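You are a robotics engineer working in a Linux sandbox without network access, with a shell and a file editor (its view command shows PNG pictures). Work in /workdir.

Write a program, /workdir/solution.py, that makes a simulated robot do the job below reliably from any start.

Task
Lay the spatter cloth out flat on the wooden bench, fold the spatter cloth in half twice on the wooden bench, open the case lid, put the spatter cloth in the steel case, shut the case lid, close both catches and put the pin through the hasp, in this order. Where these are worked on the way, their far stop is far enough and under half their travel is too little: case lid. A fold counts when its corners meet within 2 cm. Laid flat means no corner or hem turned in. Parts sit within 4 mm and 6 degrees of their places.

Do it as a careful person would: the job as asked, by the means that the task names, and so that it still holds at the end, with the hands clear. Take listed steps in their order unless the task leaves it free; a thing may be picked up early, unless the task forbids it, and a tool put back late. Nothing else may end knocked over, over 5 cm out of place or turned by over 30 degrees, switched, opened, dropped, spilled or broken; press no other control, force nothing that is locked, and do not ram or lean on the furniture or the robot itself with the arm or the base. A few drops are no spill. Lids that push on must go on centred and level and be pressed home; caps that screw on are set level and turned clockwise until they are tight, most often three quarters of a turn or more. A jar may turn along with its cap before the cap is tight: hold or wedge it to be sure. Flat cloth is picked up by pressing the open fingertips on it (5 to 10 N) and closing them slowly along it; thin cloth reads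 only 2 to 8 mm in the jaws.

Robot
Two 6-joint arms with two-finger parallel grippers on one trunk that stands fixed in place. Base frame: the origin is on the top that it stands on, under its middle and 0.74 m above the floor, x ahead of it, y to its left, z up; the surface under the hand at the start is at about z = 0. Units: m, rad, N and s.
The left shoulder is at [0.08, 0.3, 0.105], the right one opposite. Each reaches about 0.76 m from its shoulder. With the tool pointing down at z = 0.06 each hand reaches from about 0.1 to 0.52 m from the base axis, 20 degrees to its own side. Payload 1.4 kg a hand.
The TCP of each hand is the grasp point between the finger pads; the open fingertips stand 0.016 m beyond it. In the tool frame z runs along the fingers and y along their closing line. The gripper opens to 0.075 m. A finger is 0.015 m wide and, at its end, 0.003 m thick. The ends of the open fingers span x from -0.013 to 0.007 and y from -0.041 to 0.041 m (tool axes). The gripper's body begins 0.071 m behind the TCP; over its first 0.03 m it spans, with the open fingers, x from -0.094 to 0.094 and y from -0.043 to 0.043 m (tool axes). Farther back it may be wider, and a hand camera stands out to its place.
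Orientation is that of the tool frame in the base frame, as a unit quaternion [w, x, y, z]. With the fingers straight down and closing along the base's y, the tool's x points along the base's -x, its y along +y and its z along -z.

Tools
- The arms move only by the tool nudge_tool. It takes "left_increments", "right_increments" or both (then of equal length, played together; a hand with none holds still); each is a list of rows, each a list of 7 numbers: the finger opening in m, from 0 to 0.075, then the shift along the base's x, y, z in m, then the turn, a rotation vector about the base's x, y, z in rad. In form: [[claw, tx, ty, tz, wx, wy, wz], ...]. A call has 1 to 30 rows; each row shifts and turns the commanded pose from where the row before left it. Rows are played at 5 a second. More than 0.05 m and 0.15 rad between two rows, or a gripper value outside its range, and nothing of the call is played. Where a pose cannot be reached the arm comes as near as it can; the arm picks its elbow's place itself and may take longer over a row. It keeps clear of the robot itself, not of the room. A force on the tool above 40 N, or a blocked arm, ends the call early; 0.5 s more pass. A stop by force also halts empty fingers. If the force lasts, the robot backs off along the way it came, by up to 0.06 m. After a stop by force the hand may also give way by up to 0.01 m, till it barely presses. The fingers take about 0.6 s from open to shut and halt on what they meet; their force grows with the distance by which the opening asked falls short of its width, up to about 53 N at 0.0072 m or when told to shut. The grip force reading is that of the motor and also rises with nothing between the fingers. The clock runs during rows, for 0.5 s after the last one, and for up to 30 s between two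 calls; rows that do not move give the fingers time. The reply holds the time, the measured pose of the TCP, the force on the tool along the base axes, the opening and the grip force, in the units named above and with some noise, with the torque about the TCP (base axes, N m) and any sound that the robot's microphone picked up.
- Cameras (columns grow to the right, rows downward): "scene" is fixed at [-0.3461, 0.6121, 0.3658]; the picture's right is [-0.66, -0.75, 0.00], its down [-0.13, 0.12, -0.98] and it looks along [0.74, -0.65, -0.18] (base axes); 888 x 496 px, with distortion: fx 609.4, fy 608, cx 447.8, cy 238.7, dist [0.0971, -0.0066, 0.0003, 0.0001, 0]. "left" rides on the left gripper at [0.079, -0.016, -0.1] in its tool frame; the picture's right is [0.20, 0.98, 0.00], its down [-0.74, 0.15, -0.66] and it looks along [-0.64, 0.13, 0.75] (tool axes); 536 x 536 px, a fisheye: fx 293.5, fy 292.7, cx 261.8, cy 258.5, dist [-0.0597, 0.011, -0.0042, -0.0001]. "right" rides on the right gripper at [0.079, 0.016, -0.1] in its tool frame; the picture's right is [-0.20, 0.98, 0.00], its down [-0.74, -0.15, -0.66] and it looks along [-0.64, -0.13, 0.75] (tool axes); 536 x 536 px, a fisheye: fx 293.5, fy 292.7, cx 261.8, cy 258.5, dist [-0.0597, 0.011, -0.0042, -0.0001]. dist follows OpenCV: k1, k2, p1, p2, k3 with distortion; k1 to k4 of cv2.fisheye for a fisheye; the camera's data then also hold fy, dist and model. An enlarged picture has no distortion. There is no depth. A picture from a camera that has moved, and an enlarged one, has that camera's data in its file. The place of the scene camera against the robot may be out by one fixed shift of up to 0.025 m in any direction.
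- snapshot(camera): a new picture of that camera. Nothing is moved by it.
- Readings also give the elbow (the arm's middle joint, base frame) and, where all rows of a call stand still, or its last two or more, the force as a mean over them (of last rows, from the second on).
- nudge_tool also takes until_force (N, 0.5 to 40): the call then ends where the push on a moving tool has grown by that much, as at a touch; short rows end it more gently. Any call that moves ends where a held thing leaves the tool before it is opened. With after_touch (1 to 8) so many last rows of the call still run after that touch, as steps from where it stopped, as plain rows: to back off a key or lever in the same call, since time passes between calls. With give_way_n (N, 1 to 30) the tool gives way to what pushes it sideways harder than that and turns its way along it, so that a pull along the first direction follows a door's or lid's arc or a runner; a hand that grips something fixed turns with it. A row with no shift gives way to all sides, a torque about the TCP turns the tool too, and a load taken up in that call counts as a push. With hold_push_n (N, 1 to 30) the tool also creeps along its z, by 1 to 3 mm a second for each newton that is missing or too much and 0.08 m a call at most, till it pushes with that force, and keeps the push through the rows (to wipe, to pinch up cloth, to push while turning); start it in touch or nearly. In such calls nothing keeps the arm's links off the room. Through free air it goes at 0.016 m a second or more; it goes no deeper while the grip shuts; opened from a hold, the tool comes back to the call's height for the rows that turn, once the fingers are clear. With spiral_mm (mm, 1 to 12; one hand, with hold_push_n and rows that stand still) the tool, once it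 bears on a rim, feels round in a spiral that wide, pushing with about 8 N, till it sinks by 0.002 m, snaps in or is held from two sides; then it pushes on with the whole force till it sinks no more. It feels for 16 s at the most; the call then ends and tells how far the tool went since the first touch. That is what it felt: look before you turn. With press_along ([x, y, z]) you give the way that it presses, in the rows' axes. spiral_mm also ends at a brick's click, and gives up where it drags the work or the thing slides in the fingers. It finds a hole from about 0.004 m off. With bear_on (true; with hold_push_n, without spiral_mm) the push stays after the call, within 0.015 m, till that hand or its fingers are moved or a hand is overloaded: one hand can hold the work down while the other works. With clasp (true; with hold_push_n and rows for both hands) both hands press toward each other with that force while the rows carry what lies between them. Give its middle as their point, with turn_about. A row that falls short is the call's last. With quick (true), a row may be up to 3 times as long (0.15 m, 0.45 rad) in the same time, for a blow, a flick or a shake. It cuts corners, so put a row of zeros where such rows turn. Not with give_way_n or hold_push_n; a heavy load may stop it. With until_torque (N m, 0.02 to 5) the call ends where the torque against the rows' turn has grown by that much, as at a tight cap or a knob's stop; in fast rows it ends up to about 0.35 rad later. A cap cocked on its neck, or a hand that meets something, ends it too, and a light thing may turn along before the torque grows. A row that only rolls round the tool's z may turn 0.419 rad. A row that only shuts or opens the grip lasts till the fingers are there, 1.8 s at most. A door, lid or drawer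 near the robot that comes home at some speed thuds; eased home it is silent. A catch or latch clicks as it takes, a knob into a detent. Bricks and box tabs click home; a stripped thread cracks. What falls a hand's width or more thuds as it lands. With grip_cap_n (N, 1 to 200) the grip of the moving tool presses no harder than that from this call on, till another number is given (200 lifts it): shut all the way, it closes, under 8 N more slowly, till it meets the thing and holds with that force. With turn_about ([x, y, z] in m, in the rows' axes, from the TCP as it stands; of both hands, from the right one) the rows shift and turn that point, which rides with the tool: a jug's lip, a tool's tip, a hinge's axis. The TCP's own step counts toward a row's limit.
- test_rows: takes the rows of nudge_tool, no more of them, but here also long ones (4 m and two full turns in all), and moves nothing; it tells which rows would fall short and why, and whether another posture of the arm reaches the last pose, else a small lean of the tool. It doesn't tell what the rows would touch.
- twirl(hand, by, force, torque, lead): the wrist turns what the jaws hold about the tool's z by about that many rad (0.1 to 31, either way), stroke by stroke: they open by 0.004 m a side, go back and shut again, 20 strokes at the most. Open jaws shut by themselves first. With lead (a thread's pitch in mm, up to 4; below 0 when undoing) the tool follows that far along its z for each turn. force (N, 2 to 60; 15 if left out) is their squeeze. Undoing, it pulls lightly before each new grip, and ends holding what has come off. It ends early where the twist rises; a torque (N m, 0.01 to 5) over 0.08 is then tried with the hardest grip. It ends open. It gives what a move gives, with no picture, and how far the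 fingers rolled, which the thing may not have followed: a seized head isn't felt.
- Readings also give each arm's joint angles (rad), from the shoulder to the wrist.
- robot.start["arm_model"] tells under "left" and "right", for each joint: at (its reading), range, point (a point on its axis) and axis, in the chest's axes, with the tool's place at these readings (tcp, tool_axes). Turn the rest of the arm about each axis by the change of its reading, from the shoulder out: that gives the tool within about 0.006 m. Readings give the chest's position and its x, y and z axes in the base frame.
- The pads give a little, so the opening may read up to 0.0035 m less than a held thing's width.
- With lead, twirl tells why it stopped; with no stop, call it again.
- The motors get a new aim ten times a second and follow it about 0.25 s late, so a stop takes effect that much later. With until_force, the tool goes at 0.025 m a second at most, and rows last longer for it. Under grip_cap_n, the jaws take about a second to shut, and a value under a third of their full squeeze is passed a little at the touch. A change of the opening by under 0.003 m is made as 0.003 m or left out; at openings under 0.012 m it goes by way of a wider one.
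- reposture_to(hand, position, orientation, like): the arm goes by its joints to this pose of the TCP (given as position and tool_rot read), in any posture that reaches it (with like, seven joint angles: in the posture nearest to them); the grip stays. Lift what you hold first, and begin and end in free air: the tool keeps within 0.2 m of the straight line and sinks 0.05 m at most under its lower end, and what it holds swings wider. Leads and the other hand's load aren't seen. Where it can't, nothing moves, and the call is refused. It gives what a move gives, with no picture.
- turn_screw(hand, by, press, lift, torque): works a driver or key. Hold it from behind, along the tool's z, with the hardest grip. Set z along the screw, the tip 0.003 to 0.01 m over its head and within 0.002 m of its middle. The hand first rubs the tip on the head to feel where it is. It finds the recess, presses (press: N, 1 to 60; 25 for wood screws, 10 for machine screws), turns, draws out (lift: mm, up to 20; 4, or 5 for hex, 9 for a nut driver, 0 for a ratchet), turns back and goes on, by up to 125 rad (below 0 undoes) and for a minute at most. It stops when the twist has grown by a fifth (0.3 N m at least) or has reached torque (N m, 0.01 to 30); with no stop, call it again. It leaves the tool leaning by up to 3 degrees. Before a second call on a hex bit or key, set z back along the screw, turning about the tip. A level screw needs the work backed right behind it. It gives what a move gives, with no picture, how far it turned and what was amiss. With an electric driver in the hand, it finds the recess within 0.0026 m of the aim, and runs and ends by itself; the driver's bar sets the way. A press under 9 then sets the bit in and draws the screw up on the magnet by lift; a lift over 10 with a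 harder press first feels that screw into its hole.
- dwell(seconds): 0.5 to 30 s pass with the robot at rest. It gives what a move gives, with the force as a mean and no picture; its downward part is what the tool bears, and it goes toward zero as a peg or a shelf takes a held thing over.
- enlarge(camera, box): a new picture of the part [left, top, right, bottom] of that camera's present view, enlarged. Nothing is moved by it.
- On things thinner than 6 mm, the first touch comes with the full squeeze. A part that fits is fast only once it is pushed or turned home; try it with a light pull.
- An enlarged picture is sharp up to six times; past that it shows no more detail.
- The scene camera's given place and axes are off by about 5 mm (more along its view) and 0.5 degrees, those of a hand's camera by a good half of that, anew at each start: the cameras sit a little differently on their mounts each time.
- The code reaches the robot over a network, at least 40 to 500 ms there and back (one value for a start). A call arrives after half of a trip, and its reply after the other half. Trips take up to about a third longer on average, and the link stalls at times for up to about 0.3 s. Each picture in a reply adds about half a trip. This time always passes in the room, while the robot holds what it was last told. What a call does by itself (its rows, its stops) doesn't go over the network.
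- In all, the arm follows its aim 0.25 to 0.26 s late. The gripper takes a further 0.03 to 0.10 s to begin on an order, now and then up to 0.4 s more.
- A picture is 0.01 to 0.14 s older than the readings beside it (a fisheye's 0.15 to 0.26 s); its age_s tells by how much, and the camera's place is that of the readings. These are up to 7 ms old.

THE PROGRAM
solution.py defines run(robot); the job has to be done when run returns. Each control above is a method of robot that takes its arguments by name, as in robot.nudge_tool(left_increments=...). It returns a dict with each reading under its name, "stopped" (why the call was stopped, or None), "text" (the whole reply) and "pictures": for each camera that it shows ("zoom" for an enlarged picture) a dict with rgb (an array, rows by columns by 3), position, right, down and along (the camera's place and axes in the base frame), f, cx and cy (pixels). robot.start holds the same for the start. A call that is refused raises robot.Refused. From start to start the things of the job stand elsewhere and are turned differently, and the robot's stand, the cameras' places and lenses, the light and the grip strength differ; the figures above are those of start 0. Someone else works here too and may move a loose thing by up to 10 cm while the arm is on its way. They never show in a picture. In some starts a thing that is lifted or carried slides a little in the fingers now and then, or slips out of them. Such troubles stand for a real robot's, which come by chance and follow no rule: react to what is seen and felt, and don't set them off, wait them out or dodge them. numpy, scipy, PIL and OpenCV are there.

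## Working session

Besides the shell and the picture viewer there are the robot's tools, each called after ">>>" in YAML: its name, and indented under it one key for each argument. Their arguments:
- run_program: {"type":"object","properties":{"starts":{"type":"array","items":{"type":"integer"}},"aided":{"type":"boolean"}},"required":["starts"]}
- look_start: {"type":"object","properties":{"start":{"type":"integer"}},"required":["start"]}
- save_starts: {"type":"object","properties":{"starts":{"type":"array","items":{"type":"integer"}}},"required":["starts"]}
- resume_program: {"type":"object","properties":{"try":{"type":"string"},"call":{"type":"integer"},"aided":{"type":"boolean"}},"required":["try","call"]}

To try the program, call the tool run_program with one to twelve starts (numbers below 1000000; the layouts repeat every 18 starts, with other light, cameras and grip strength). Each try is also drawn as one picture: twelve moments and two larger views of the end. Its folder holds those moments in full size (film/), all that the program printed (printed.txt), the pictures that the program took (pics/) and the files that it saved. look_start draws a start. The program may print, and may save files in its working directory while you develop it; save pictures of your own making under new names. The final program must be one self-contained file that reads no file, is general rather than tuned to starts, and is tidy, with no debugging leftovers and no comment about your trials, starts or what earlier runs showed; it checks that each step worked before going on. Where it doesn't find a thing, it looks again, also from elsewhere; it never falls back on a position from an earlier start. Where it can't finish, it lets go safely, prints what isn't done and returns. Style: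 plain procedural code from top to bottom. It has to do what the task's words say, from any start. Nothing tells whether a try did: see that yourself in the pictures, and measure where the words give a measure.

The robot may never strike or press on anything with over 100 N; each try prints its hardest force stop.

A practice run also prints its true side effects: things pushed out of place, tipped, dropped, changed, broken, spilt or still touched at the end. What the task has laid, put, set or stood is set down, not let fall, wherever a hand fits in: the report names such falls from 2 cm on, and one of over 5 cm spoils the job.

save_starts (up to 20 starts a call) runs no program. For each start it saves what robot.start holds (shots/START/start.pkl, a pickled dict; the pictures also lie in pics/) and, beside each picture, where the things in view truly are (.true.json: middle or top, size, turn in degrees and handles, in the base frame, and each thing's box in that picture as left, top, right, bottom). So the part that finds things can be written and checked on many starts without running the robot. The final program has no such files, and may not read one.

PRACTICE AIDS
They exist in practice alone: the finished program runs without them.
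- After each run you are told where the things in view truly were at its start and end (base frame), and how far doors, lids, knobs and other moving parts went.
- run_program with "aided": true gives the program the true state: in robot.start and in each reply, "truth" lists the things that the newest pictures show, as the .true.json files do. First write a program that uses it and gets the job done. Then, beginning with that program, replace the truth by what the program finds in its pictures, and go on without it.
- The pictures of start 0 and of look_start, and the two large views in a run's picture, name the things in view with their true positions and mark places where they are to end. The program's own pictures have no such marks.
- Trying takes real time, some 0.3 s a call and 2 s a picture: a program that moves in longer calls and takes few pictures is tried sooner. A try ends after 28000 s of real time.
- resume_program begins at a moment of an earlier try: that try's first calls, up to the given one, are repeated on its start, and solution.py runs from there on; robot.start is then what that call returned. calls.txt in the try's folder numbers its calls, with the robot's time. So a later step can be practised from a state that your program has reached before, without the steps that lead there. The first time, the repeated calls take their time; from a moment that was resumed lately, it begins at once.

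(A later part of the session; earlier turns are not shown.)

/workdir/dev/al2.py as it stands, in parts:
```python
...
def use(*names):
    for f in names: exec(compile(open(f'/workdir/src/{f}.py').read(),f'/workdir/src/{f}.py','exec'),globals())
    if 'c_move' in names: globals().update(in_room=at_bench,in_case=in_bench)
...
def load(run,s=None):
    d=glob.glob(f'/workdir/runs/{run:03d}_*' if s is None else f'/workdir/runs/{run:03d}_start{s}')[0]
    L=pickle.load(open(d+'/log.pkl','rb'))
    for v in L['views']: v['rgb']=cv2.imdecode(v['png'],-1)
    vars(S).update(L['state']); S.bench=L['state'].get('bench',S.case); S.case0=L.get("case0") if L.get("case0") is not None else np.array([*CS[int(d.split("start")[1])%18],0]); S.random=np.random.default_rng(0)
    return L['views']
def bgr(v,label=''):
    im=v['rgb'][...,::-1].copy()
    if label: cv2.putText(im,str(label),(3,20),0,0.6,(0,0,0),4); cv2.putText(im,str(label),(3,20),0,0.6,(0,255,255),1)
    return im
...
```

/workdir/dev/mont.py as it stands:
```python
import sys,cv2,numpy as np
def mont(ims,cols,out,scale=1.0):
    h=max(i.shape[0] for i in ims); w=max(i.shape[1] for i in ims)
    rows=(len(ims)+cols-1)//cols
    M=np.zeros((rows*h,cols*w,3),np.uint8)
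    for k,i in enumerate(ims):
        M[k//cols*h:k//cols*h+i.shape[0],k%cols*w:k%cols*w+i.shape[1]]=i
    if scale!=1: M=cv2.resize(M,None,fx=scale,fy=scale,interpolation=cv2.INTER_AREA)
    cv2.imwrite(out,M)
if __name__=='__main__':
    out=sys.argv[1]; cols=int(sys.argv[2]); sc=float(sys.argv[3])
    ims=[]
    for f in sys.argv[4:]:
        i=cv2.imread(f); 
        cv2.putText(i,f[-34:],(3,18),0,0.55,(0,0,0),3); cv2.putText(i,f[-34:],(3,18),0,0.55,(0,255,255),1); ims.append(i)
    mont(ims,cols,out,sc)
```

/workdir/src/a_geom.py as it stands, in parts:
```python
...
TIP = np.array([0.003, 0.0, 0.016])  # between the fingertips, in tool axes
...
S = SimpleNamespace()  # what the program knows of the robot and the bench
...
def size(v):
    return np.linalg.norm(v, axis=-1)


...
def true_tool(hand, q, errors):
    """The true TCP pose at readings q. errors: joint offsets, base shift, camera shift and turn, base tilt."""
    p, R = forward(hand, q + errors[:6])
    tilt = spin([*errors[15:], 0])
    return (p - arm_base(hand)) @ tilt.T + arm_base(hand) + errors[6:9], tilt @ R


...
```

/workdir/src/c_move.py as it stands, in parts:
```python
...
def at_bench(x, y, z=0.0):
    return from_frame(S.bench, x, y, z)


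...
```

```bash
cd /workdir; cat src/h_case.py
```

```text
# ---------------------------------------------------------------- the lid and the catches

HINGE, HANDLE = np.array([0, 0.115, 0.05]), np.array([0, -0.065, 0.081])  # in the case's frame, when shut
LID_STOP = np.radians(102)
CATCH_PIVOT, CATCH_TAB = np.array([0, -0.118, 0.015]), np.array([0, -0.135, 0.0625])
CATCH_OPEN, CATCH_X = np.radians(50), (-0.07, 0.07)


def swung(points, pivot, angle):
    """Where points of the case lie in the room when turned by angles about an axis along the hinge."""
    return at_case(*np.moveaxis((turn(0, angle) @ (points - pivot)[..., None])[..., 0] + pivot, -1, 0))


def best_path(hand, options, grip, **room):
    """Of several (cost, fingertip places, tool axes), the one that leaves the arm the most room."""
    costs = []
    for cost, tips, R in options:
        q = joints_at(hand, np.r_[tips, tips - 0.045 * R[:, :, 2]], np.r_[R, R])
        costs.append(cost + np.nan_to_num(strain(hand, q, grip, **room) + 0.03 * (q[:, 4:] ** 2).sum(1), nan=1e6).max())
    note("best_path", hand, min(costs), options[np.argmin(costs)][2][0][:, 2], options[np.argmin(costs)][2][0][:, 0])  # dev
    if min(costs) > 6:
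        raise Failed("a place is out of reach")
    return options[np.argmin(costs)][1:]


def swing_lid(first, last):
    """Take the lid's handle with the left hand and swing it from one angle to another. True if the hand kept it."""
    angles, options = np.linspace(first, last, 30), []
    for x, lean, share in itertools.product((0, 0.02), np.arange(-0.4, 1.01, 0.1), (0.7, 0.6, 0.5)):
        R = turn(2, S.case[2]) @ turn(0, -share * angles) @ hand_axes(0, lean)
        options.append((5 * x + lean ** 2 + (0.7 - share) ** 2, swung(HANDLE + [x, 0, 0], HINGE, -angles) + 0.011 * R[:, :, 2], R))
    tips, R = best_path("left", options, 0.012, case=False)
    travel("left", joints_at("left", tips[0] - 0.045 * R[0, :, 2], R[0]), grip=0.032)
    look("left")  # dev
    go("left", tips[0] - 0.018 * R[0, :, 2], R[0], step=0.02)
    settle({"left": tips[0] - 0.018 * R[0, :, 2]}, 0.002)
    shift(["left"], 0.018 * R[0, :, 2], 0.01)
    settle({"left": tips[0]}, 0.003)
    fingers(["left"], [0] * 6, grip_cap_n=15)
    look("left")  # dev
    path = joints_at("left", tips, R)
    kept = 0.004 < width("left") < 0.02 and not follow({"left": path[:26]}, 0.015) and not follow({"left": path[25:]}, 0.005)
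    kept = kept and 0.004 < width("left") < 0.02
    note("lid", kept, tip_pose("left")[0] - tips[-1], D.truth["case lid"]["now"])  # dev
    scene()  # dev
    fingers(["left"], [0.02, 0.03, 0.03], grip_cap_n=200)
    shift(["left"], -0.045 * R[-1, :, 2], 0.02)
    return kept


def open_lid():
    for _ in range(3):
        if not locate_case("right"):
            break
        park("right")
        swing_lid(0, LID_STOP + 0.02)
        if lid_is_up():
            S.lid_open = True
            return
    raise Failed("the lid is not open")


def lid_is_up():
    """True if the green of the lid stands high behind the hinge."""
    S.lid_open, was_open = True, S.lid_open
    park("left")
    x, y = np.meshgrid(np.linspace(-0.08, 0.08, 5), np.linspace(-0.1, -0.03, 4))
    spots = swung(np.stack([x, y, 0 * x + 0.05], -1), HINGE, -LID_STOP)
    view = look_over("right", spots, distance=0.45, from_side=True)
    S.lid_open = was_open
    green = sample(view, greenness(view["rgb"]), spots)
    note("lid up?", np.mean(green > 0.1), D.truth["case lid"]["now"])  # dev
    return np.mean(green > 0.1) > 0.6


def shut_lid():
    for _ in range(3):
        park("right")
        swing_lid(LID_STOP, -0.03)
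        if not lid_is_up():
            S.lid_open = False
            if locate_case("right"):
                return
            break
    raise Failed("the lid is not shut")


def clicked():
    return "click" in S.reply["text"]


def push_catch(x):
    """Lift a catch's tab along its arc on the slanting side of the right hand's shut fingers. True if it clicks home."""
    angles, options, inward = np.linspace(CATCH_OPEN + 0.2, 0.1, 20), [], level(S.case[2] + np.pi / 2)
    tabs = swung(CATCH_TAB + [x, 0, 0], CATCH_PIVOT, angles)
    for slant, roll, bearing in itertools.product((0.7, 0.8, 0.9), np.arange(4) * np.pi / 2, (-0.2, 0, 0.2)):
        R = turn(2, heading(inward) + bearing) @ turn(1, -slant) @ turn(2, roll) @ DOWN
        face = unit(np.cross(R[:, 2], -level(S.case[2])))
        thick = np.interp(face @ R[:, 0], [-1, 0, 1], [0.016, 0.006, 0.008])
        options.append(((slant - 0.8) ** 2 + bearing ** 2, tabs + 0.011 * R[:, 2] - thick * face, np.array([R] * len(tabs))))
    tips, R = best_path("right", options, 0, case=False)
    ready = tips[0] - 0.04 * inward + 0.015 * UP
    travel("right", joints_at("right", ready + 0.04 * UP, R[0]), grip=0, floor=0.02)
    go("right", ready, R[0], step=0.02)
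    go("right", tips[0], R[0], step=0.015)
    settle({"right": tips[0]}, 0.002)
    stopped = follow({"right": joints_at("right", tips, R)}, 0.006)
    for _ in range(8):
        if clicked() or stopped or -(S.reply["right_force"] @ inward) > 15:
            break
        stopped = shift(["right"], 0.004 * inward)
    home = clicked()
    shift(["right"], -0.05 * R[0, :, 2] - 0.02 * inward)
    scene(); note("catch", home, [(k, t["now"]) for k, t in D.truth.items() if "catch" in k])  # dev
    return home or clicked()


def close_catches():
    for x in CATCH_X:
        if not (push_catch(x) or locate_case("right") and push_catch(x)):
            raise Failed("a catch did not click")


# ---------------------------------------------------------------- the pin

HASP = (0, -0.1265, 0.054)  # the top of its hole
PIN_RADIUS, PIN_REACH = 0.0075, 0.041  # of the head; from the head's middle to the point
PIN_SLANT = 0.55


def yellowness(view):
    red, yellow = tints(view)
    return np.where(red < 0.35, yellow, 0)


def pins_in(view):
    """The pins that a view shows lying on the bench: the middle of the head, the way to the point, and a score."""
    found, (red, yellow) = [], tints(view)
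    for part in blobs(yellowness(view) > 0.55, 12)[:8]:
        rim = on_plane(view, outline(part), PIN_RADIUS)
        head = on_plane(view, np.argwhere(part).mean(0)[::-1], PIN_RADIUS)
        if not 0.007 < size(rim - head).max() < 0.019:
            continue
        ways = level(np.radians(np.arange(0, 360, 1.0)))
        shank = head + ways[:, None] * np.arange(0.015, 0.038, 0.001)[:, None]
        aside = np.cross(UP, ways)[:, None]
        steel = [np.mean([sample(view, -yellow - red, shank + d * aside).mean(1) for d in ds], 0)
                 for ds in ((-0.0015, 0, 0.0015), (-0.0065,), (0.0065,))]
        score = steel[0] - np.maximum(steel[1], steel[2]).clip(0)
        best = np.argmax(score)
        near = (ways @ ways[best] > 0.96) * np.maximum(score - score[best] / 2, 0)
        note("pin?", in_bench(head), score[best], np.degrees(heading(ways[best])), size(rim - head).max())  # dev
        if score[best] > 0.12:
            found.append(SimpleNamespace(head=head, way=unit(near @ ways), score=score[best]))
    return sorted(found, key=lambda pin: -pin.score)


def close_up(hand, point, span):
    """An enlarged picture of so wide a part of the room about a point."""
    view = dict(S.robot.start["pictures"][hand])
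    view["eye"], view["axes"] = true_camera(hand, joints(hand), S.errors[hand])
    half = max(span / 2 / size(point - view["eye"]) * view["f"], 45)
    middle = np.clip(project(view, point), half, np.array(view["rgb"].shape[1::-1]) - 1 - half)
    return look(hand, [*(middle - half), *(middle + half)])


def find_pin():
    """Look for the pin where it was last, then all over the free bench."""
    places = [(0.15, 0.13, "left"), (0.17, -0.05, "left"), (0.3, -0.15, "right"), (0.3, -0.35, "right"), (0.3, 0.25, "left")]
    if S.pin is not None:
        places.insert(0, (*S.pin[:2], "left" if in_bench(S.pin)[1] > -0.16 else "right"))
    for x, y, hand in 2 * places:
        park(OTHER[hand])
        pins = [pin for pin in pins_in(look_over(hand, square([x, y, 0], 0.2), distance=0.3)) if in_bench(pin.head)[1] < FIXTURE_Y]
        if pins:
            pin = pin_seen(hand, pins[0]) or pins[0]
            S.pin = pin.head
            return pin
    raise Failed("the pin was not found")


def pin_seen(hand, pin):
    """The pin as an enlarged picture shows it, or None if it is no longer about there."""
    pins = [p for p in pins_in(close_up(hand, pin.head + 0.015 * pin.way, 0.14)) if size(p.head - pin.head) < 0.02]
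    t = D.truth["locking pin"]; note("pin", *((pins[0].head + 0.016 * pins[0].way - in_truth(t["centre"]), np.degrees(heading(pins[0].way)), t["yaw"]) if pins else ()))  # dev
    return pins[0] if pins else None


def clear_lane():
    """If the pin lies where the cloth is to be spread, take it by its shank and lay it beside the case."""
    for _ in range(3):
        pin = find_pin()
        if in_bench([pin.head, pin.head + PIN_REACH * pin.way])[:, 1].min() > LANE + CLOTH / 2 + 0.018:
            return
        point, across = (pin.head + 0.028 * pin.way) * [1, 1, 0], heading(pin.way) + np.pi / 2
        options = {hand: stance(hand, point, across, 0.025, other=False) for hand in SIDE}
        hand = min(SIDE, key=lambda h: options[h][1])
        note("clear", hand, options["left"][1], options["right"][1])  # dev
        park(OTHER[hand])
        hover(hand, point, options[hand][0], 0.025)
        if pinch({hand: point}, push=3):
            S.pin = at_bench(max(-0.19, out_from_robot(0.15)), -0.09)
            carry({hand: [point + 0.11 * UP, S.pin + 0.11 * UP, S.pin + 0.02 * UP]})
            draw({hand: S.pin}, away(), [(0, 0.006)], step=0.008)
        let_go([hand], 0.03)


def pin_poses(hand, points, R, grip):
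    """The cost of holding the pin's head at these points with these axes, and of coming down on them."""
    cost = 0
    for rise in (0, 0.05):
        q = joints_at(hand, points + 0.004 * R[..., 2] + rise * UP, R)
        cost = cost + strain(hand, q, grip, 0.01, other=False) + 0.02 * np.nan_to_num((q[..., 4:] ** 2).sum(-1))
    return cost


def slanting_grip(pin):
    """The right hand's axes for a grip in which the pin can be stood upright, and their cost."""
    R = hand_axes(heading(-pin.way), -PIN_SLANT)
    return R, pin_poses("right", pin.head, R, 0.035)


def easy_grip(pin):
    """Any hand and axes with which the pin can be picked up, and their cost."""
    skew, flip, lean = (a.ravel() for a in np.meshgrid(np.arange(-0.6, 0.61, 0.1), (0, np.pi), np.arange(-0.6, 0.61, 0.1)))
    R = hand_axes(heading(pin.way) + skew + flip, lean)
    costs = {hand: pin_poses(hand, pin.head, R, 0.035) + 6 * skew ** 2 + lean ** 2 for hand in SIDE}
    hand = min(SIDE, key=lambda h: costs[h].min())
    return hand, R[np.argmin(costs[hand])], costs[hand].min()


def lay_pin(hand, head, way):
    """Lay the held pin on the free bench, turned for the slanting grip. Returns where."""
    x, y, yaw = (a.ravel() for a in np.meshgrid(np.arange(-0.12, 0.05, 0.03), (-0.22, -0.25, -0.28), np.arange(0, 6.3, 0.15)))
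    pins = SimpleNamespace(head=at_bench(x, y, PIN_RADIUS), way=level(yaw))
    R = turn(2, yaw) @ np.array([way, [0, 1, 0] * np.sign(way[:1]) * -1, np.cross(way, [0, 1, 0]) * -np.sign(way[0])])
    cost = pin_poses(hand, pins.head, R, 0.035) + 5 * size(pins.head - at_bench(-0.04, -0.25)) ** 2
    cost += sum(slanting_grip(SimpleNamespace(head=pins.head, way=level(yaw + off)))[1] for off in (-0.2, 0, 0.2))
    k = np.argmin(np.nan_to_num(cost, nan=1e9))
    note("lay_pin", hand, in_bench(pins.head[k]), yaw[k], cost[k], R[k][:, 2])  # dev
    aim = pins.head[k] - R[k] @ head
    travel(hand, joints_at(hand, aim + 0.06 * UP, R[k]), floor=0.03)
    go(hand, aim + 0.015 * UP, R[k], step=0.015)
    settle({hand: aim + 0.012 * UP})
    shift([hand], -0.012 * UP, 0.006)
    settle({hand: aim}, 0.0015)
    fingers([hand], [0.014, 0.018, 0.024, 0.035])
    shift([hand], 0.07 * UP, 0.02)
    return pins.head[k]


def take_pin(hand, pin, R):
    """Grip the pin by its head. Returns the head's place and the way to the point in tool axes, or None."""
    travel(hand, joints_at(hand, pin.head + 0.05 * UP, R), grip=0.035, floor=0.03)
    seen = pin_seen(hand, pin)
    if seen is None or seen.way @ pin.way < 0.9:
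        return None
    R = turn(2, wrap(heading(seen.way) - heading(pin.way))) @ R
    aim = seen.head + 0.004 * R[:, 2] - 0.002 * seen.way
    go(hand, aim + 0.02 * UP, R, step=0.02)
    settle({hand: aim + 0.018 * UP}, 0.001)
    shift([hand], -0.016 * UP, 0.008)
    settle({hand: aim + 0.001 * UP}, 0.0015)
    tip, R = tip_pose(hand)
    fingers([hand], [0.026, 0.02, 0.014, 0.008, 0, 0, 0])
    look(hand)  # dev
    shift([hand], 0.07 * UP, 0.015)
    if holds_pin(hand):
        return (seen.head - tip) @ R * [1, 0, 1], unit(seen.way @ R * [1, 0, 1])
    fingers([hand], [0.035] * 2)
    return None


def holds_pin(hand):
    return 0.009 < width(hand) < 0.018


def upright(way):
    """Tool axes, all round, with which a pin held that way points straight down."""
    yaws = np.radians(np.arange(0, 360, 10))
    return turn(2, yaws) @ spin(unit(np.cross(way, -UP) + [0, 1e-9, 0]) * np.arccos(-way[2]))


def insert_pin(hand, head, way):
    """Stand the pin over the hasp and lower it through. True if it went all the way in."""
    R = upright(way)
    hole = at_case(*HASP)
    tips = hole + 0.011 * UP - R @ head
    q = joints_at(hand, tips, R)
    centres, radii = body(hand, q, 0.03)
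    close = radii + 0.008 - box_distance(to_frame(S.case, centres), [-0.112, -0.14, 0], [0.112, 0.12, 0.065])
    cost = sum(strain(hand, joints_at(hand, tips + rise * UP, R), 0.03, 0.01, case=False, other=False) for rise in (0, 0.05))
    cost += np.nan_to_num(2000 * (np.maximum(close[:, 6:], 0) ** 2).sum(1) + 0.05 * (q[:, 4:] ** 2).sum(1), nan=1e6)
    tip, R = tips[np.argmin(cost)], R[np.argmin(cost)]
    note("insert", hand, cost.min(), R[:, 2], R[:, 0])  # dev
    travel(hand, joints_at(hand, tip + 0.075 * UP, R))
    go(hand, tip + 0.04 * UP, R, step=0.015)
    settle({hand: tip + 0.036 * UP})
    if not holds_pin(hand):
        return False
    close_up(hand, hole + 0.015 * UP, 0.09)  # dev
    for _ in range(2):  # dev
        look_over(OTHER[hand], [hole + 0.005 * UP, hole + 0.02 * UP], LOG[-2:-1] if _ else (), 0.25, True); close_up(OTHER[hand], hole + 0.015 * UP, 0.09)  # dev
    note("pin truth", in_truth(D.truth["locking pin"]["centre"]) - hole, D.truth["locking pin"].get("tilt"), D.truth["steel case"]["centre"])  # dev
    shift([hand], -0.04 * UP, 0.004, until_force=5)
    if tip_pose(hand)[0][2] > tip[2] + 0.012:
        fingers([hand], [0] * 3, hold_push_n=8, press_along=[0, 0, -1], spiral_mm=5)
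    note("pin depth", tip_pose(hand)[0] - tip)  # dev
    if tip_pose(hand)[0][2] > tip[2] + 0.008:
        shift([hand], 0.05 * UP, 0.01)
        return False
    fingers([hand], [0.018, 0.03, 0.03])
    shift([hand], -0.06 * R[:, 2], 0.02)
    return True


def pin_sits():
    """True if a view from the side shows the pin's head on the hasp."""
    head = at_case(*HASP) + 0.009 * UP
    park("left")
    look_over("right", [head], distance=0.22, from_side=True)
    view = close_up("right", head, 0.09)
    for part in blobs(yellowness(view) > 0.55, 200)[:3]:
        miss = size(np.cross(rays(view, np.argwhere(part).mean(0)[::-1]), head - view["eye"]))
        note("pin sits", miss, in_truth(D.truth["locking pin"]["centre"]) - at_case(*HASP), D.truth["locking pin"].get("tilt"))  # dev
        if miss < 0.006:
            return True
    return False


def pin_the_hasp():
    for _ in range(8):
        pin = find_pin()
        hand, (R, cost) = "right", slanting_grip(pin)
        slanting = cost < 1
        if slanting:
            locate_case(hand)
        else:
            hand, R, cost = easy_grip(pin)
        note("pin grip", hand, slanting, cost, in_bench(pin.head))  # dev
        park(OTHER[hand])
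        held = take_pin(hand, pin, R)
        if held and slanting and insert_pin(hand, *held):
            if pin_sits():
                return
        elif held and holds_pin(hand):
            S.pin = lay_pin(hand, *held)
    raise Failed("the pin is not through the hasp")
```

```bash
cd /workdir; cat dev/al2.py; cat dev/v26.py; cat dev/mk.py; grep -h "TENT 2" runs/033_start*/log.txt | cut -c1-200
```

```text
import sys,glob,json,os,pickle,time
sys.path.insert(0,'/workdir/dev')
from mont import mont
def use(*names):
    for f in names: exec(compile(open(f'/workdir/src/{f}.py').read(),f'/workdir/src/{f}.py','exec'),globals())
    if 'c_move' in names: globals().update(in_room=at_bench,in_case=in_bench)
def note(*a): pass
use('a_geom')
np.set_printoptions(suppress=True,precision=4,linewidth=170)
def oldshots(d):
    out=[]; last=None
    for e in pickle.load(open(d+'/log.pkl','rb')):
        if 'left_position' in e: last=e
        if 'rgb' in e and e['cam'] in SIDE:
            c=dict(e['pictures'][e['cam']]); c.update(rgb=e['rgb'],hand=e['cam'],q=read_joints(last,e['cam']),grip=last[e['cam']+'_grip_width'],tag=e['tag'],truth=e.get('truth')); out.append(c)
    return out
def startpkl(s): return pickle.load(open(f'/workdir/shots/{s}/start.pkl','rb'))
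CS=[(.37,.095),(.32,.095),(.32,.095),(.37,.045),(.42,.095),(.32,.095),(.42,.095),(.42,.045),(.32,.145),(.37,.095),(.42,.095),(.32,.095),(.42,.045),(.37,.145),(.32,.095),(.32,.095),(.32,.145),(.32,.195)]
def load(run,s=None):
    d=glob.glob(f'/workdir/runs/{run:03d}_*' if s is None else f'/workdir/runs/{run:03d}_start{s}')[0]
    L=pickle.load(open(d+'/log.pkl','rb'))
    for v in L['views']: v['rgb']=cv2.imdecode(v['png'],-1)
    vars(S).update(L['state']); S.bench=L['state'].get('bench',S.case); S.case0=L.get("case0") if L.get("case0") is not None else np.array([*CS[int(d.split("start")[1])%18],0]); S.random=np.random.default_rng(0)
    return L['views']
def bgr(v,label=''):
    im=v['rgb'][...,::-1].copy()
    if label: cv2.putText(im,str(label),(3,20),0,0.6,(0,0,0),4); cv2.putText(im,str(label),(3,20),0,0.6,(0,255,255),1)
    return im
def dots(im,v,P,col=(255,0,255),r=2):
    for u in project(v,np.reshape(P,(-1,3))):
        if np.isfinite(u).all() and abs(u).max()<5000: cv2.circle(im,tuple(u.round().astype(int)),r,col,-1)
    return im
def to_map(P):
    l=in_case(P); return np.stack([(l[...,1]-MAP_Y[0])/CELL,(l[...,0]-MAP_X[0])/CELL],-1)
def topview(v,mask=None,corners=(),label='',s=None,box=(-.26,.16,-.56,-.12)):
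    im=sample(v,v['rgb'],map_points())[...,::-1].astype(np.uint8).copy()
    if mask is not None: cv2.drawContours(im,[outline(mask)],-1,(255,255,255),1)
    a=((np.array(box[:2])-MAP_X[0])/CELL).round().astype(int); b=((np.array(box[2:])-MAP_Y[0])/CELL).round().astype(int)
    im=im[a[0]:a[1],b[0]:b[1]][::-1,::-1].copy()
    px=lambda P:tuple((np.array([b[1]-1,a[1]-1])-to_map(P)).round().astype(int))
    for c in corners:
        for e in c['edges']: cv2.line(im,px(c['point']),px(c['point']+e['along']*e['run']),(0,255,0),1)
        cv2.putText(im,f"{c['doubt']:.1f}",px(c['point']-c['inward']*0.02),0,0.5,(0,0,0),2)
    t=v['truth'].get('spatter cloth')
    if t and s is not None:
        for k,c in enumerate(np.array(t['own_corners'])-[*CS[s%18],0]):
            p=px(in_room(*c)); cv2.circle(im,p,2,(255,0,0),-1); cv2.putText(im,str(k),p,0,0.5,(255,0,0),2)
        label=f"{label} {t['lies_open']} {t['top_z']}"
    cv2.putText(im,str(label),(5,20),0,0.6,(0,0,0),4); cv2.putText(im,str(label),(5,20),0,0.6,(255,255,255),1)
    return im
exec(open('/workdir/dev/al2.py').read()); use('b_calib','c_move','d_hold','e_see')
# tagged states: v26.py RUN TAGS(comma) COLS NMAX starts
run=int(sys.argv[1]); tags=sys.argv[2].split(','); cols=int(sys.argv[3]); nmax=int(sys.argv[4]); ims=[]; W=int(1900/cols)
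ss=sys.argv[5:] or [d.split('start')[1] for d in sorted(glob.glob(f'/workdir/runs/{run:03d}_*'))]
for s in map(int,ss):
    V=load(run,s); n={t:0 for t in tags}
    for i,v in enumerate(V):
        if v.get('tag') in tags and n[v['tag']]<nmax:
            n[v['tag']]+=1
            both=[u for u in V[max(i-2,0):i+1] if u.get('hand')=='right' and u['where'][-1]=='look_over' and u['where'][-2]==v['where'][-2]]
            C=at_bench(*(np.array(v['truth']['spatter cloth']['own_corners'])-S.case0).T); m=at_bench(*(np.array(v['truth']['spatter cloth']['centre'])*[1,1,0]-S.case0))
            u=max(both,key=lambda u:sample(u,unhidden(u),square(m,.25,9)[None]).sum()-30*size(u['eye'][:2]-m[:2]))
            h=float(os.environ.get('H',.18)); z=float(os.environ.get('Z',.004)); l=in_bench(m); g=np.linspace(h,-h,W); P=at_bench(l[0]+g[:,None],l[1]+g,z)
            im=sample(u,u['rgb'],P)[...,::-1].astype(np.uint8).copy()
            for k,c in enumerate(C):
                c2=in_bench(u['eye']+(c-u['eye'])*(z-u['eye'][2])/(c[2]-u['eye'][2])); p=(int((h-(c2[1]-l[1]))/2/h*W),int((h-(c2[0]-l[0]))/2/h*W))
                cv2.circle(im,p,2,(255,0,0),-1); cv2.putText(im,f'{k}:{c[2]*1000:.0f}',p,0,0.45,(255,0,0),1)
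            lab=f"s{s} v{i} {v['tag']} top{v['truth']['spatter cloth']['top_z']}"
            cv2.putText(im,lab,(5,20),0,0.6,(0,0,0),4); cv2.putText(im,lab,(5,20),0,0.6,(255,255,255),1); ims.append(im)
mont(ims,cols,'/workdir/dev/a.png',1.0)
# mk.py [experiment [RUN]] : dev build (with the saved states of that run, for resumes) ; mk.py final : the plain program
import sys,pickle,glob,re,zlib,base64
src=''.join(open(f).read() for f in sorted(glob.glob('/workdir/src/[a-z]_*.py')))
if sys.argv[1:]==['final']:
    src=''.join(l for l in src.splitlines(True) if not l.rstrip().endswith('# dev'))
else:
    src+=open('/workdir/src/dev.py').read()
    if len(sys.argv)>1: src+=open(f'/workdir/src/{sys.argv[1]}.py').read()
    saved={}
    for run in sys.argv[2:]:
        for d in glob.glob(f'/workdir/runs/{int(run):03d}_*'):
            L=pickle.load(open(d+'/log.pkl','rb')); s=int(re.search(r'start(\d+)',d).group(1))
            v=[v for v in L['views'] if v.get('model')=='fisheye']
            sc=[u['position'] for u in L['views'] if not u.get('hand')]
            if 'case0' not in L:
                import numpy as np
                L['case0']=np.array({0:(.37,.095),3:(.37,.045),4:(.42,.095),6:(.42,.095),10:(.42,.095),7:(.42,.045),12:(.42,.045),8:(.32,.145),16:(.32,.145),9:(.37,.095),13:(.37,.145),17:(.32,.195)}.get(s%18,(.32,.095))+(0,)); L['state']=dict(errors=L['state']['errors'],bench=L['state']['case'])
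            if v: saved[s]=dict(scene=sc[0] if sc else saved.get(s,{}).get('scene',[9,9,9]),state=L['state'],case0=L['case0'],q=[u['q'].round(4).tolist() for u in v]+saved.get(s,{}).get('q',[]))
    if saved: src+=f"\nSAVED={base64.b64encode(zlib.compress(pickle.dumps(saved)))!r}\n"
open('/workdir/solution.py','w').write(src)
[132 t=249 w=446] TENT 2 0.01586 [[6.2804,-11.4671,0.0],[11.7619,-10.6429,0.0]] [[-92.9946,151.2118,1.0],[104.7565,140.5688,1.0],[84.4923,-164.9182,1.0],[-78.2119,-153.4511,1.0]] [0.0022,0.0024]
[126 t=221 w=411] TENT 2 0.007389 [[7.2502,-1.4257,0.0],[6.6314,-1.4483,0.0]] [[-95.6824,151.0008,1.0],[102.3138,149.5525,1.0],[97.6232,-155.4361,1.0],[-90.3731,-154.0104,2.0]] [0.0022,0.0022]
[124 t=224 w=430] TENT 2 0.02558 [[-22.3075,-12.5263,0.0],[-16.7323,-9.5194,0.0]] [[-111.375,163.1939,1.0],[94.6427,153.6745,1.0],[90.3587,-153.3288,1.0],[-112.6661,-140.8025,1.0]] [0.0023,0.002]
[202 t=369 w=750] TENT 2 0.03606 [[-30.4641,-19.2865,0.0],[-26.3878,-14.299,0.0]] [[-98.1788,161.0197,1.0],[71.791,146.7206,1.0],[66.2485,-161.2604,1.0],[-96.7126,-141.9739,1.0]] [0.0026,0.0023]
[187 t=372 w=689] TENT 2 0.01068 [[-2.2016,-10.4537,0.0],[-2.532,0.3141,0.0]] [[-105.7725,157.776,1.0],[103.2405,158.0901,1.0],[96.8106,-149.8076,1.0],[-99.0121,-139.3539,1.0]] [0.0023,0.0023]
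[145 t=236 w=476] TENT 2 0.0494 [[7.3168,12.2943,0.0],[-48.3204,10.2865,0.0]] [[-115.6809,145.8768,1.0],[67.3605,156.1633,1.0],[94.183,-145.9435,1.0],[-86.8663,-158.2378,1.0]] [0.0023,0.0023]
[219 t=378 w=813] TENT 2 0.0359 [[2.7669,3.6929,0.0],[-33.904,-11.8055,0.0]] [[-72.4098,162.9645,1.0],[38.5057,151.159,1.0],[91.3979,-139.2282,3.0],[-88.6309,-142.9211,1.0]] [0.0025,0.0025]
[294 t=518 w=1131] TENT 2 0.02591 [[5.1392,7.6352,0.0],[-24.0376,9.6734,0.0]] [[-103.0879,146.2738,1.0],[79.0503,155.9473,1.0],[95.1258,-151.2828,3.0],[-89.9866,-158.9181,1.0]] [0.0023,0.0023]
[201 t=346 w=708] TENT 2 0.00811 [[7.1059,-2.1126,0.0],[-0.6198,8.0865,0.0]] [[94.1085,156.2437,3.0],[96.2409,-146.0719,1.0],[-89.135,-143.9593,9.0],[-94.7283,148.1572,1.0]] [0.0021,0.0025]
[122 t=226 w=404] TENT 2 0.01118 [[10.4968,-3.8413,0.0],[5.9901,-2.1909,0.0]] [[-99.0011,155.6374,1.0],[104.9912,153.4464,1.0],[98.726,-151.4807,1.0],[-88.2293,-147.6394,1.0]] [0.0025,0.0023]
[123 t=222 w=432] TENT 2 0.02508 [[-1.8035,0.6722,0.0],[-25.0748,-0.6228,0.0]] [[-104.0584,161.3319,1.0],[78.9836,160.709,1.0],[98.6086,-143.9796,1.0],[-100.4121,-144.6518,1.0]] [0.0023,0.0023]
[199 t=367 w=744] TENT 2 0.04011 [[5.6972,8.6418,0.0],[-37.6714,13.7659,0.0]] [[-118.2785,142.1682,1.0],[80.6071,155.9341,1.0],[95.3138,-148.9472,2.0],[-89.6167,-157.589,1.0]] [0.0023,0.0023]
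```

```bash
cd /workdir; cat > /tmp/t1.py <<'E'
exec(open('/workdir/dev/al2.py').read()); use('b_calib','c_move','d_hold','e_see')
for run in (33,):
  for d in sorted(glob.glob(f'/workdir/runs/{run:03d}_*')):
    s=int(d.split('start')[1]); V=load(run,s)
    for i,v in enumerate(V):
        if v.get('tag')=='tent2':
            h=v['hand']; way=v['way']
            P=[u for u in V[max(i-6,0):i] if u.get('hand')==h and 'pinch' in u['where']]
            C=at_bench(*(np.array(v['truth']['spatter cloth']['own_corners'])-S.case0).T)
            tip=v['tips'][h]; k=np.argsort(size((C-tip)[:,:2]))[:2]; e=np.sort((C[k]-tip)@way)
            out=[]
            for u in P[-2:]:
                p,R=true_tool(h,u['q'],S.errors[h]); t=p+R@TIP
                out+=[f"tilt {np.degrees(R[2,1]*np.sign(R[:,1]@way)):.2f} z {t[2]*1000:.1f} zdir {R[:2,2].round(2)} cam {R[:2,0].round(1)}"]
            print(s,h,i,f"d {1000*e.sum():.0f}",*out[:1], out[1][:16])
E
python3 /tmp/t1.py
```

```text
0 left 31 d 12 tilt 0.65 z -0.3 zdir [ 0.02 -0.21] cam [-0.1  1. ] tilt 0.59 z 11.1
0 right 32 d 6 tilt 0.17 z 1.7 zdir [ 0.01 -0.15] cam [-0.  1.] tilt 0.12 z 15.9
10 left 29 d 7 tilt 0.18 z 1.6 zdir [ 0.   -0.25] cam [-0.  1.] tilt -0.40 z 15.
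10 right 30 d 7 tilt -0.11 z 0.5 zdir [-0.   -0.14] cam [0. 1.] tilt 0.13 z 20.2
108 left 30 d -17 tilt -0.10 z 2.2 zdir [-0.   -0.16] cam [-0.  1.] tilt 0.59 z 12.9
108 right 31 d -22 tilt 0.01 z 3.4 zdir [-0.   -0.04] cam [-0. -1.] tilt -0.94 z 19.
108 left 53 d -27 tilt -0.50 z 2.4 zdir [-0.01 -0.15] cam [-0.  1.] tilt 0.20 z 10.8
108 right 54 d -30 tilt -0.16 z 3.5 zdir [-0.   -0.06] cam [ 0. -1.] tilt -0.61 z 20.
112 left 41 d -3 tilt 0.70 z 3.3 zdir [ 0.01 -0.26] cam [0. 1.] tilt 0.48 z 14.3
112 right 42 d -2 tilt 0.79 z 5.0 zdir [ 0.01 -0.04] cam [-0. -1.] tilt -0.43 z 19.
115 left 32 d -49 tilt 0.34 z -0.1 zdir [ 0.04 -0.35] cam [-0.1  0.9] tilt 1.51 z 18.7
115 right 33 d 8 tilt -0.14 z -1.2 zdir [-0.   -0.11] cam [0. 1.] tilt -0.82 z 11.
115 left 54 d -34 tilt -0.02 z 0.1 zdir [ 0.03 -0.35] cam [-0.1  0.9] tilt 0.40 z 11.3
115 right 55 d 3 tilt 0.38 z -0.6 zdir [ 0.01 -0.11] cam [-0.  1.] tilt -0.06 z 19.
115 left 76 d -24 tilt 0.43 z -0.8 zdir [ 0.01 -0.36] cam [-0.   0.9] tilt 1.51 z 18.4
115 right 77 d 5 tilt 0.30 z -1.4 zdir [ 0.01 -0.05] cam [-0.  1.] tilt -0.13 z 14.
118 left 45 d -1 tilt 0.12 z 1.7 zdir [-0.01 -0.25] cam [0.1 1. ] tilt -0.23 z 12.
118 right 46 d 7 tilt 0.39 z 2.7 zdir [ 0.   -0.05] cam [-0. -1.] tilt -0.62 z 14.
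4 left 29 d 6 tilt -0.04 z 0.9 zdir [ 0.01 -0.26] cam [-0.  1.] tilt -0.27 z 14.
4 right 30 d 11 tilt -0.02 z -0.2 zdir [ 0.   -0.05] cam [ 0. -1.] tilt -0.34 z 17.
7 left 28 d -25 tilt 0.52 z 0.3 zdir [ 0.06 -0.34] cam [-0.1  0.9] tilt 0.35 z 17.9
7 right 29 d -2 tilt 1.04 z 1.7 zdir [ 0.02 -0.06] cam [-0. -1.] tilt 0.57 z 18.9
7 left 51 d -38 tilt 0.13 z 0.8 zdir [ 0.03 -0.36] cam [-0.1  0.9] tilt 1.72 z 18.1
7 right 52 d 6 tilt 0.13 z 1.1 zdir [ 0.   -0.06] cam [-0. -1.] tilt -0.16 z 17.
```

```bash
cd /workdir; for s in 108 109 111 115; do echo == $s; awk '/\] catch /{f=1} f' runs/028_start$s/log.txt | grep -E "\] (pin |insert|lay_pin|locate|catch )|left the tool|blocked|force|Failed|File" | cut -c1-210 | head -24; done
```

```text
== 108
[486 t=870 w=1858] catch True [('near case catch', 0.1), ('far case catch', 50.0)]
[496 t=883 w=1873] catch True [('near case catch', 0.0), ('far case catch', 0.0)]
[500 t=890 w=1884] pin [-0.0045,-0.0006,-0.0005] 158.9 70
[500 t=890 w=1884] pin grip left False 0.02127 [-0.2456,0.0086,0.0075]
[503 t=894 w=1889] pin [-0.0038,-0.0006,-0.0005] 158.8 70
[510 t=903 w=1899] lay_pin left [-0.12,-0.22,0.0075] 6.15 99.28 [-0.0004,0.0001,-1.0]
[524 t=931 w=1935] pin [0.0014,-0.005,0.0005] -1.022 -98
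[524 t=931 w=1935] pin grip right False 0.01409 [-0.1176,-0.2258,0.0075]
[527 t=938 w=1943] pin [-0.0001,-0.0038,0.0005] -8.064 -98
[533 t=946 w=1953] lay_pin right [-0.12,-0.28,0.0075] 5.25 0.2669 [0.002,-0.0034,-1.0]
[544 t=961 w=1974] pin [0.0025,-0.0052,-0.0005] -60.22 -150
[549 t=969 w=1985] locate [-0.0001,0.002,0.0025] [0.002,0.0032,0.0063] 217 [0.37,0.095,0.004] 0
[549 t=969 w=1985] pin grip right True 0.05056 [-0.1204,-0.2843,0.0075]
[552 t=978 w=1995] pin [-0.0011,-0.0055,-0.0005] -59.09 -150
[562 t=989 w=2009] insert right 1.152e-05 [0.6462,0.5422,-0.5371] [-0.4115,-0.3453,-0.8435]
[572 t=1001 w=2035] pin truth [-0.0019,0.0014,0.029] 1 [0.37,0.095,0.004]
[573 t=1004 w=2038]     pin_the_hasp/insert_pin/shift r 11 tip [0.0091,-0.1186,0.0967] F [0.8,0.5,-2.2] w 0.0136 53.3 stopped in row 8 (right hand): the force on the tool changed by as much as was asked; the co
[574 t=1024 w=2073] pin depth [0.0138,0.0074,0.0005]
[580 t=1037 w=2098] pin sits 0.04326 [0.0481,-0.0136,-0.046] 90
[584 t=1042 w=2106] pin [0.0057,-0.0012,-0.0005] -138.5 -51
[584 t=1042 w=2106] pin grip right False 745.8 [0.0657,-0.1306,0.0075]
[587 t=1048 w=2113] pin [-0.0006,-0.0007,-0.0005] -140.3 -51
[605 t=1074 w=2148] pin [0.0014,-0.0025,-0.0005] -148.8 -51
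[605 t=1074 w=2148] pin grip left False 778.3 [0.0631,-0.1342,0.0075]
== 109
[365 t=764 w=1506] catch True [('far case catch', 50.0), ('near case catch', 0.1)]
[371 t=776 w=1520] catch True [('far case catch', 0.1), ('near case catch', 0.1)]
[375 t=785 w=1532] pin [-0.002,-0.0003,-0.0005] 62.51 -28
[375 t=785 w=1532] pin grip right False 0.002195 [-0.1914,-0.0225,0.0075]
[378 t=792 w=1540] pin [-0.0009,-0.0022,-0.0005] 62.34 -28
[385 t=803 w=1551] lay_pin right [-0.09,-0.28,0.0075] 2.4 0.2185 [-0.004,0.0037,-1.0]
[388 t=809 w=1560]     pin_the_hasp/lay_pin/settle r 1 tip [-0.0881,-0.2816,0.0211] F [0.3,-0.4,0.6] w 0 44.2 stopped in row 1 (right hand): the held thing left the tool; the commanded pose is now the measured 
[399 t=824 w=1578] pin [-0.001,-0.0015,-0.0005] 124.7 34
[404 t=836 w=1594] locate [-0.0004,0.0006,0.0007] [0.0014,0.0021,0.0034] 236 [0.32,0.095,0.004] 0
[404 t=836 w=1594] pin grip right True 0.0273 [-0.1459,-0.3197,0.0075]
[411 t=847 w=1609] pin [0.0003,-0.0033,-0.0005] 119.6 30
[416 t=855 w=1619] locate [-0.0014,0.0006,0.0031] [0.0026,0.0037,0.0049] 223 [0.32,0.095,0.004] 0
[416 t=855 w=1619] pin grip right True 0.7535 [-0.1558,-0.3842,0.0075]
[419 t=860 w=1625] pin [-0.0024,-0.0023,-0.0005] 120.4 30
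[432 t=877 w=1646] insert right 0.0006386 [0.545,0.6495,-0.5302] [-0.3408,-0.4062,-0.8479]
[433 t=879 w=1649]     pin_the_hasp/insert_pin/travel r 30 tip [-0.0748,-0.3922,0.0974] F [1.1,-0.4,0.6] w 0 46.4 stopped in row 4 (right hand): the held thing left the tool; the commanded pose is now the measu
== 111
[598 t=1051 w=2134] catch True [('far case catch', 50.0), ('near case catch', 0.1)]
[608 t=1064 w=2148] catch True [('far case catch', 0.0), ('near case catch', 0.0)]
[612 t=1072 w=2157] pin [-0.0024,-0.0019,-0.0005] -82.12 -171
[612 t=1072 w=2157] pin grip left False 0.000203 [-0.2417,-0.0281,0.0075]
[615 t=1077 w=2164] pin [-0.0016,-0.0017,-0.0005] -82.07 -171
[622 t=1086 w=2174] lay_pin left [-0.12,-0.22,0.0075] 2.85 143.1 [-0.0016,0.0005,-1.0]
== 115
[399 t=677 w=1470] catch True [('near case catch', 0.1), ('far case catch', 50.0)]
[409 t=690 w=1486] catch True [('near case catch', 0.0), ('far case catch', 0.0)]
[413 t=698 w=1497] pin [-0.0048,0.001,-0.0005] -119.2 152
[413 t=698 w=1497] pin grip left False 0.07117 [-0.169,0.124,0.0075]
[416 t=705 w=1505] pin [-0.0025,0.0057,-0.0005] -117.9 152
[426 t=716 w=1518] lay_pin left [-0.12,-0.22,0.0075] 2.1 6.756e+04 [0.0021,-0.0036,-1.0]
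```

```bash
cd /workdir; grep -E "^\[57[2-5] " runs/028_start108/log.txt | grep -v view | cut -c1-700; echo; grep -E "^\[3(7[89]|8[0-8]) " runs/028_start109/log.txt | grep -v "view" | cut -c1-170; python3 - <<'E'
import json,glob
for f in glob.glob('/workdir/shots/0/pics/*scene*.true.json'):
    for t in json.load(open(f)):
        if isinstance(t,dict) and ('pin' in t['name'] or 'hasp' in t['name']): print(t)
E
cat > /tmp/v.py <<'E'
exec(open('/workdir/dev/al2.py').read()); use('b_calib','c_move','d_hold','e_see')
V=load(28,108); ims=[]
for i,v in enumerate(V):
    if 550<=v['call']<=581: ims.append(cv2.resize(bgr(v,f"{i} c{v['call']} {v['where'][-1]}"),(440,440)))
mont(ims[:12],4,'/workdir/dev/a.png',1.0)
E
python3 /tmp/v.py
```

```text
[572 t=1001 w=2035] pin truth [-0.0019,0.0014,0.029] 1 [0.37,0.095,0.004]
[573 t=1004 w=2038]     pin_the_hasp/insert_pin/shift r 11 tip [0.0091,-0.1186,0.0967] F [0.8,0.5,-2.2] w 0.0136 53.3 stopped in row 8 (right hand): the force on the tool changed by as much as was asked; the commanded pose now lies on the row's line, as far along as the tool got stopped in row 8 (right hand): the force on the tool changed by as much as was asked; the commanded pose now lies on the row's line, as far along as the tool got
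[574 t=1024 w=2073]     pin_the_hasp/insert_pin/fingers r 3 tip [0.014,-0.1188,0.0657] F [3.7,1.2,3.6] w 0.0136 52.9  the right tool went since the first touch: [0.0033, -0.0013, -0.0043]
[574 t=1024 w=2073] pin depth [0.0138,0.0074,0.0005]
[575 t=1025 w=2076]     pin_the_hasp/insert_pin/fingers r 3 tip [0.0079,-0.1191,0.0584] F [1.9,0.9,4.0] w 0.0304 0.1 

[378 t=792 w=1540] pin? [-0.1903,-0.0243,0.0075] 0.4658 62 0.01338
[378 t=792 w=1540] pin [-0.0009,-0.0022,-0.0005] 62.34 -28
[379 t=794 w=1541]     pin_the_hasp/take_pin/go r 2 tip [-0.1928,-0.0253,0.0233] F [0.4,0.9,0.3] w 0.035 0.1 
[380 t=795 w=1542]     pin_the_hasp/take_pin/settle r 1 tip [-0.1922,-0.026,0.0214] F [0.1,1.1,0.7] w 0.035 0 
[381 t=796 w=1543]     pin_the_hasp/take_pin/shift r 3 tip [-0.1919,-0.0251,0.0092] F [0.0,-1.4,1.3] w 0.035 0.1 
[382 t=798 w=1544]     pin_the_hasp/take_pin/settle r 1 tip [-0.1912,-0.026,0.0047] F [0.0,1.3,0.6] w 0.035 0 
[383 t=800 w=1547]     pin_the_hasp/take_pin/fingers r 7 tip [-0.1915,-0.026,0.0035] F [-0.7,-0.2,0.8] w 0.0135 60.4 
[385 t=803 w=1551]     pin_the_hasp/take_pin/shift r 5 tip [-0.1923,-0.0287,0.061] F [-0.1,0.4,-0.3] w 0.0135 60.4 
[385 t=803 w=1551] lay_pin right [-0.09,-0.28,0.0075] 2.4 0.2185 [-0.004,0.0037,-1.0]
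[386 t=807 w=1556]     pin_the_hasp/lay_pin/travel r 12 tip [-0.087,-0.2789,0.0737] F [0.3,1.3,0.7] w 0.0135 60.5 
[387 t=808 w=1559]     pin_the_hasp/lay_pin/go r 4 tip [-0.0886,-0.2814,0.0221] F [-0.4,0.6,1.1] w 0.0142 0 
[388 t=809 w=1560]     pin_the_hasp/lay_pin/settle r 1 tip [-0.0881,-0.2816,0.0211] F [0.3,-0.4,0.6] w 0 44.2 stopped in row 1 (right hand): the held thing left the tool;
```

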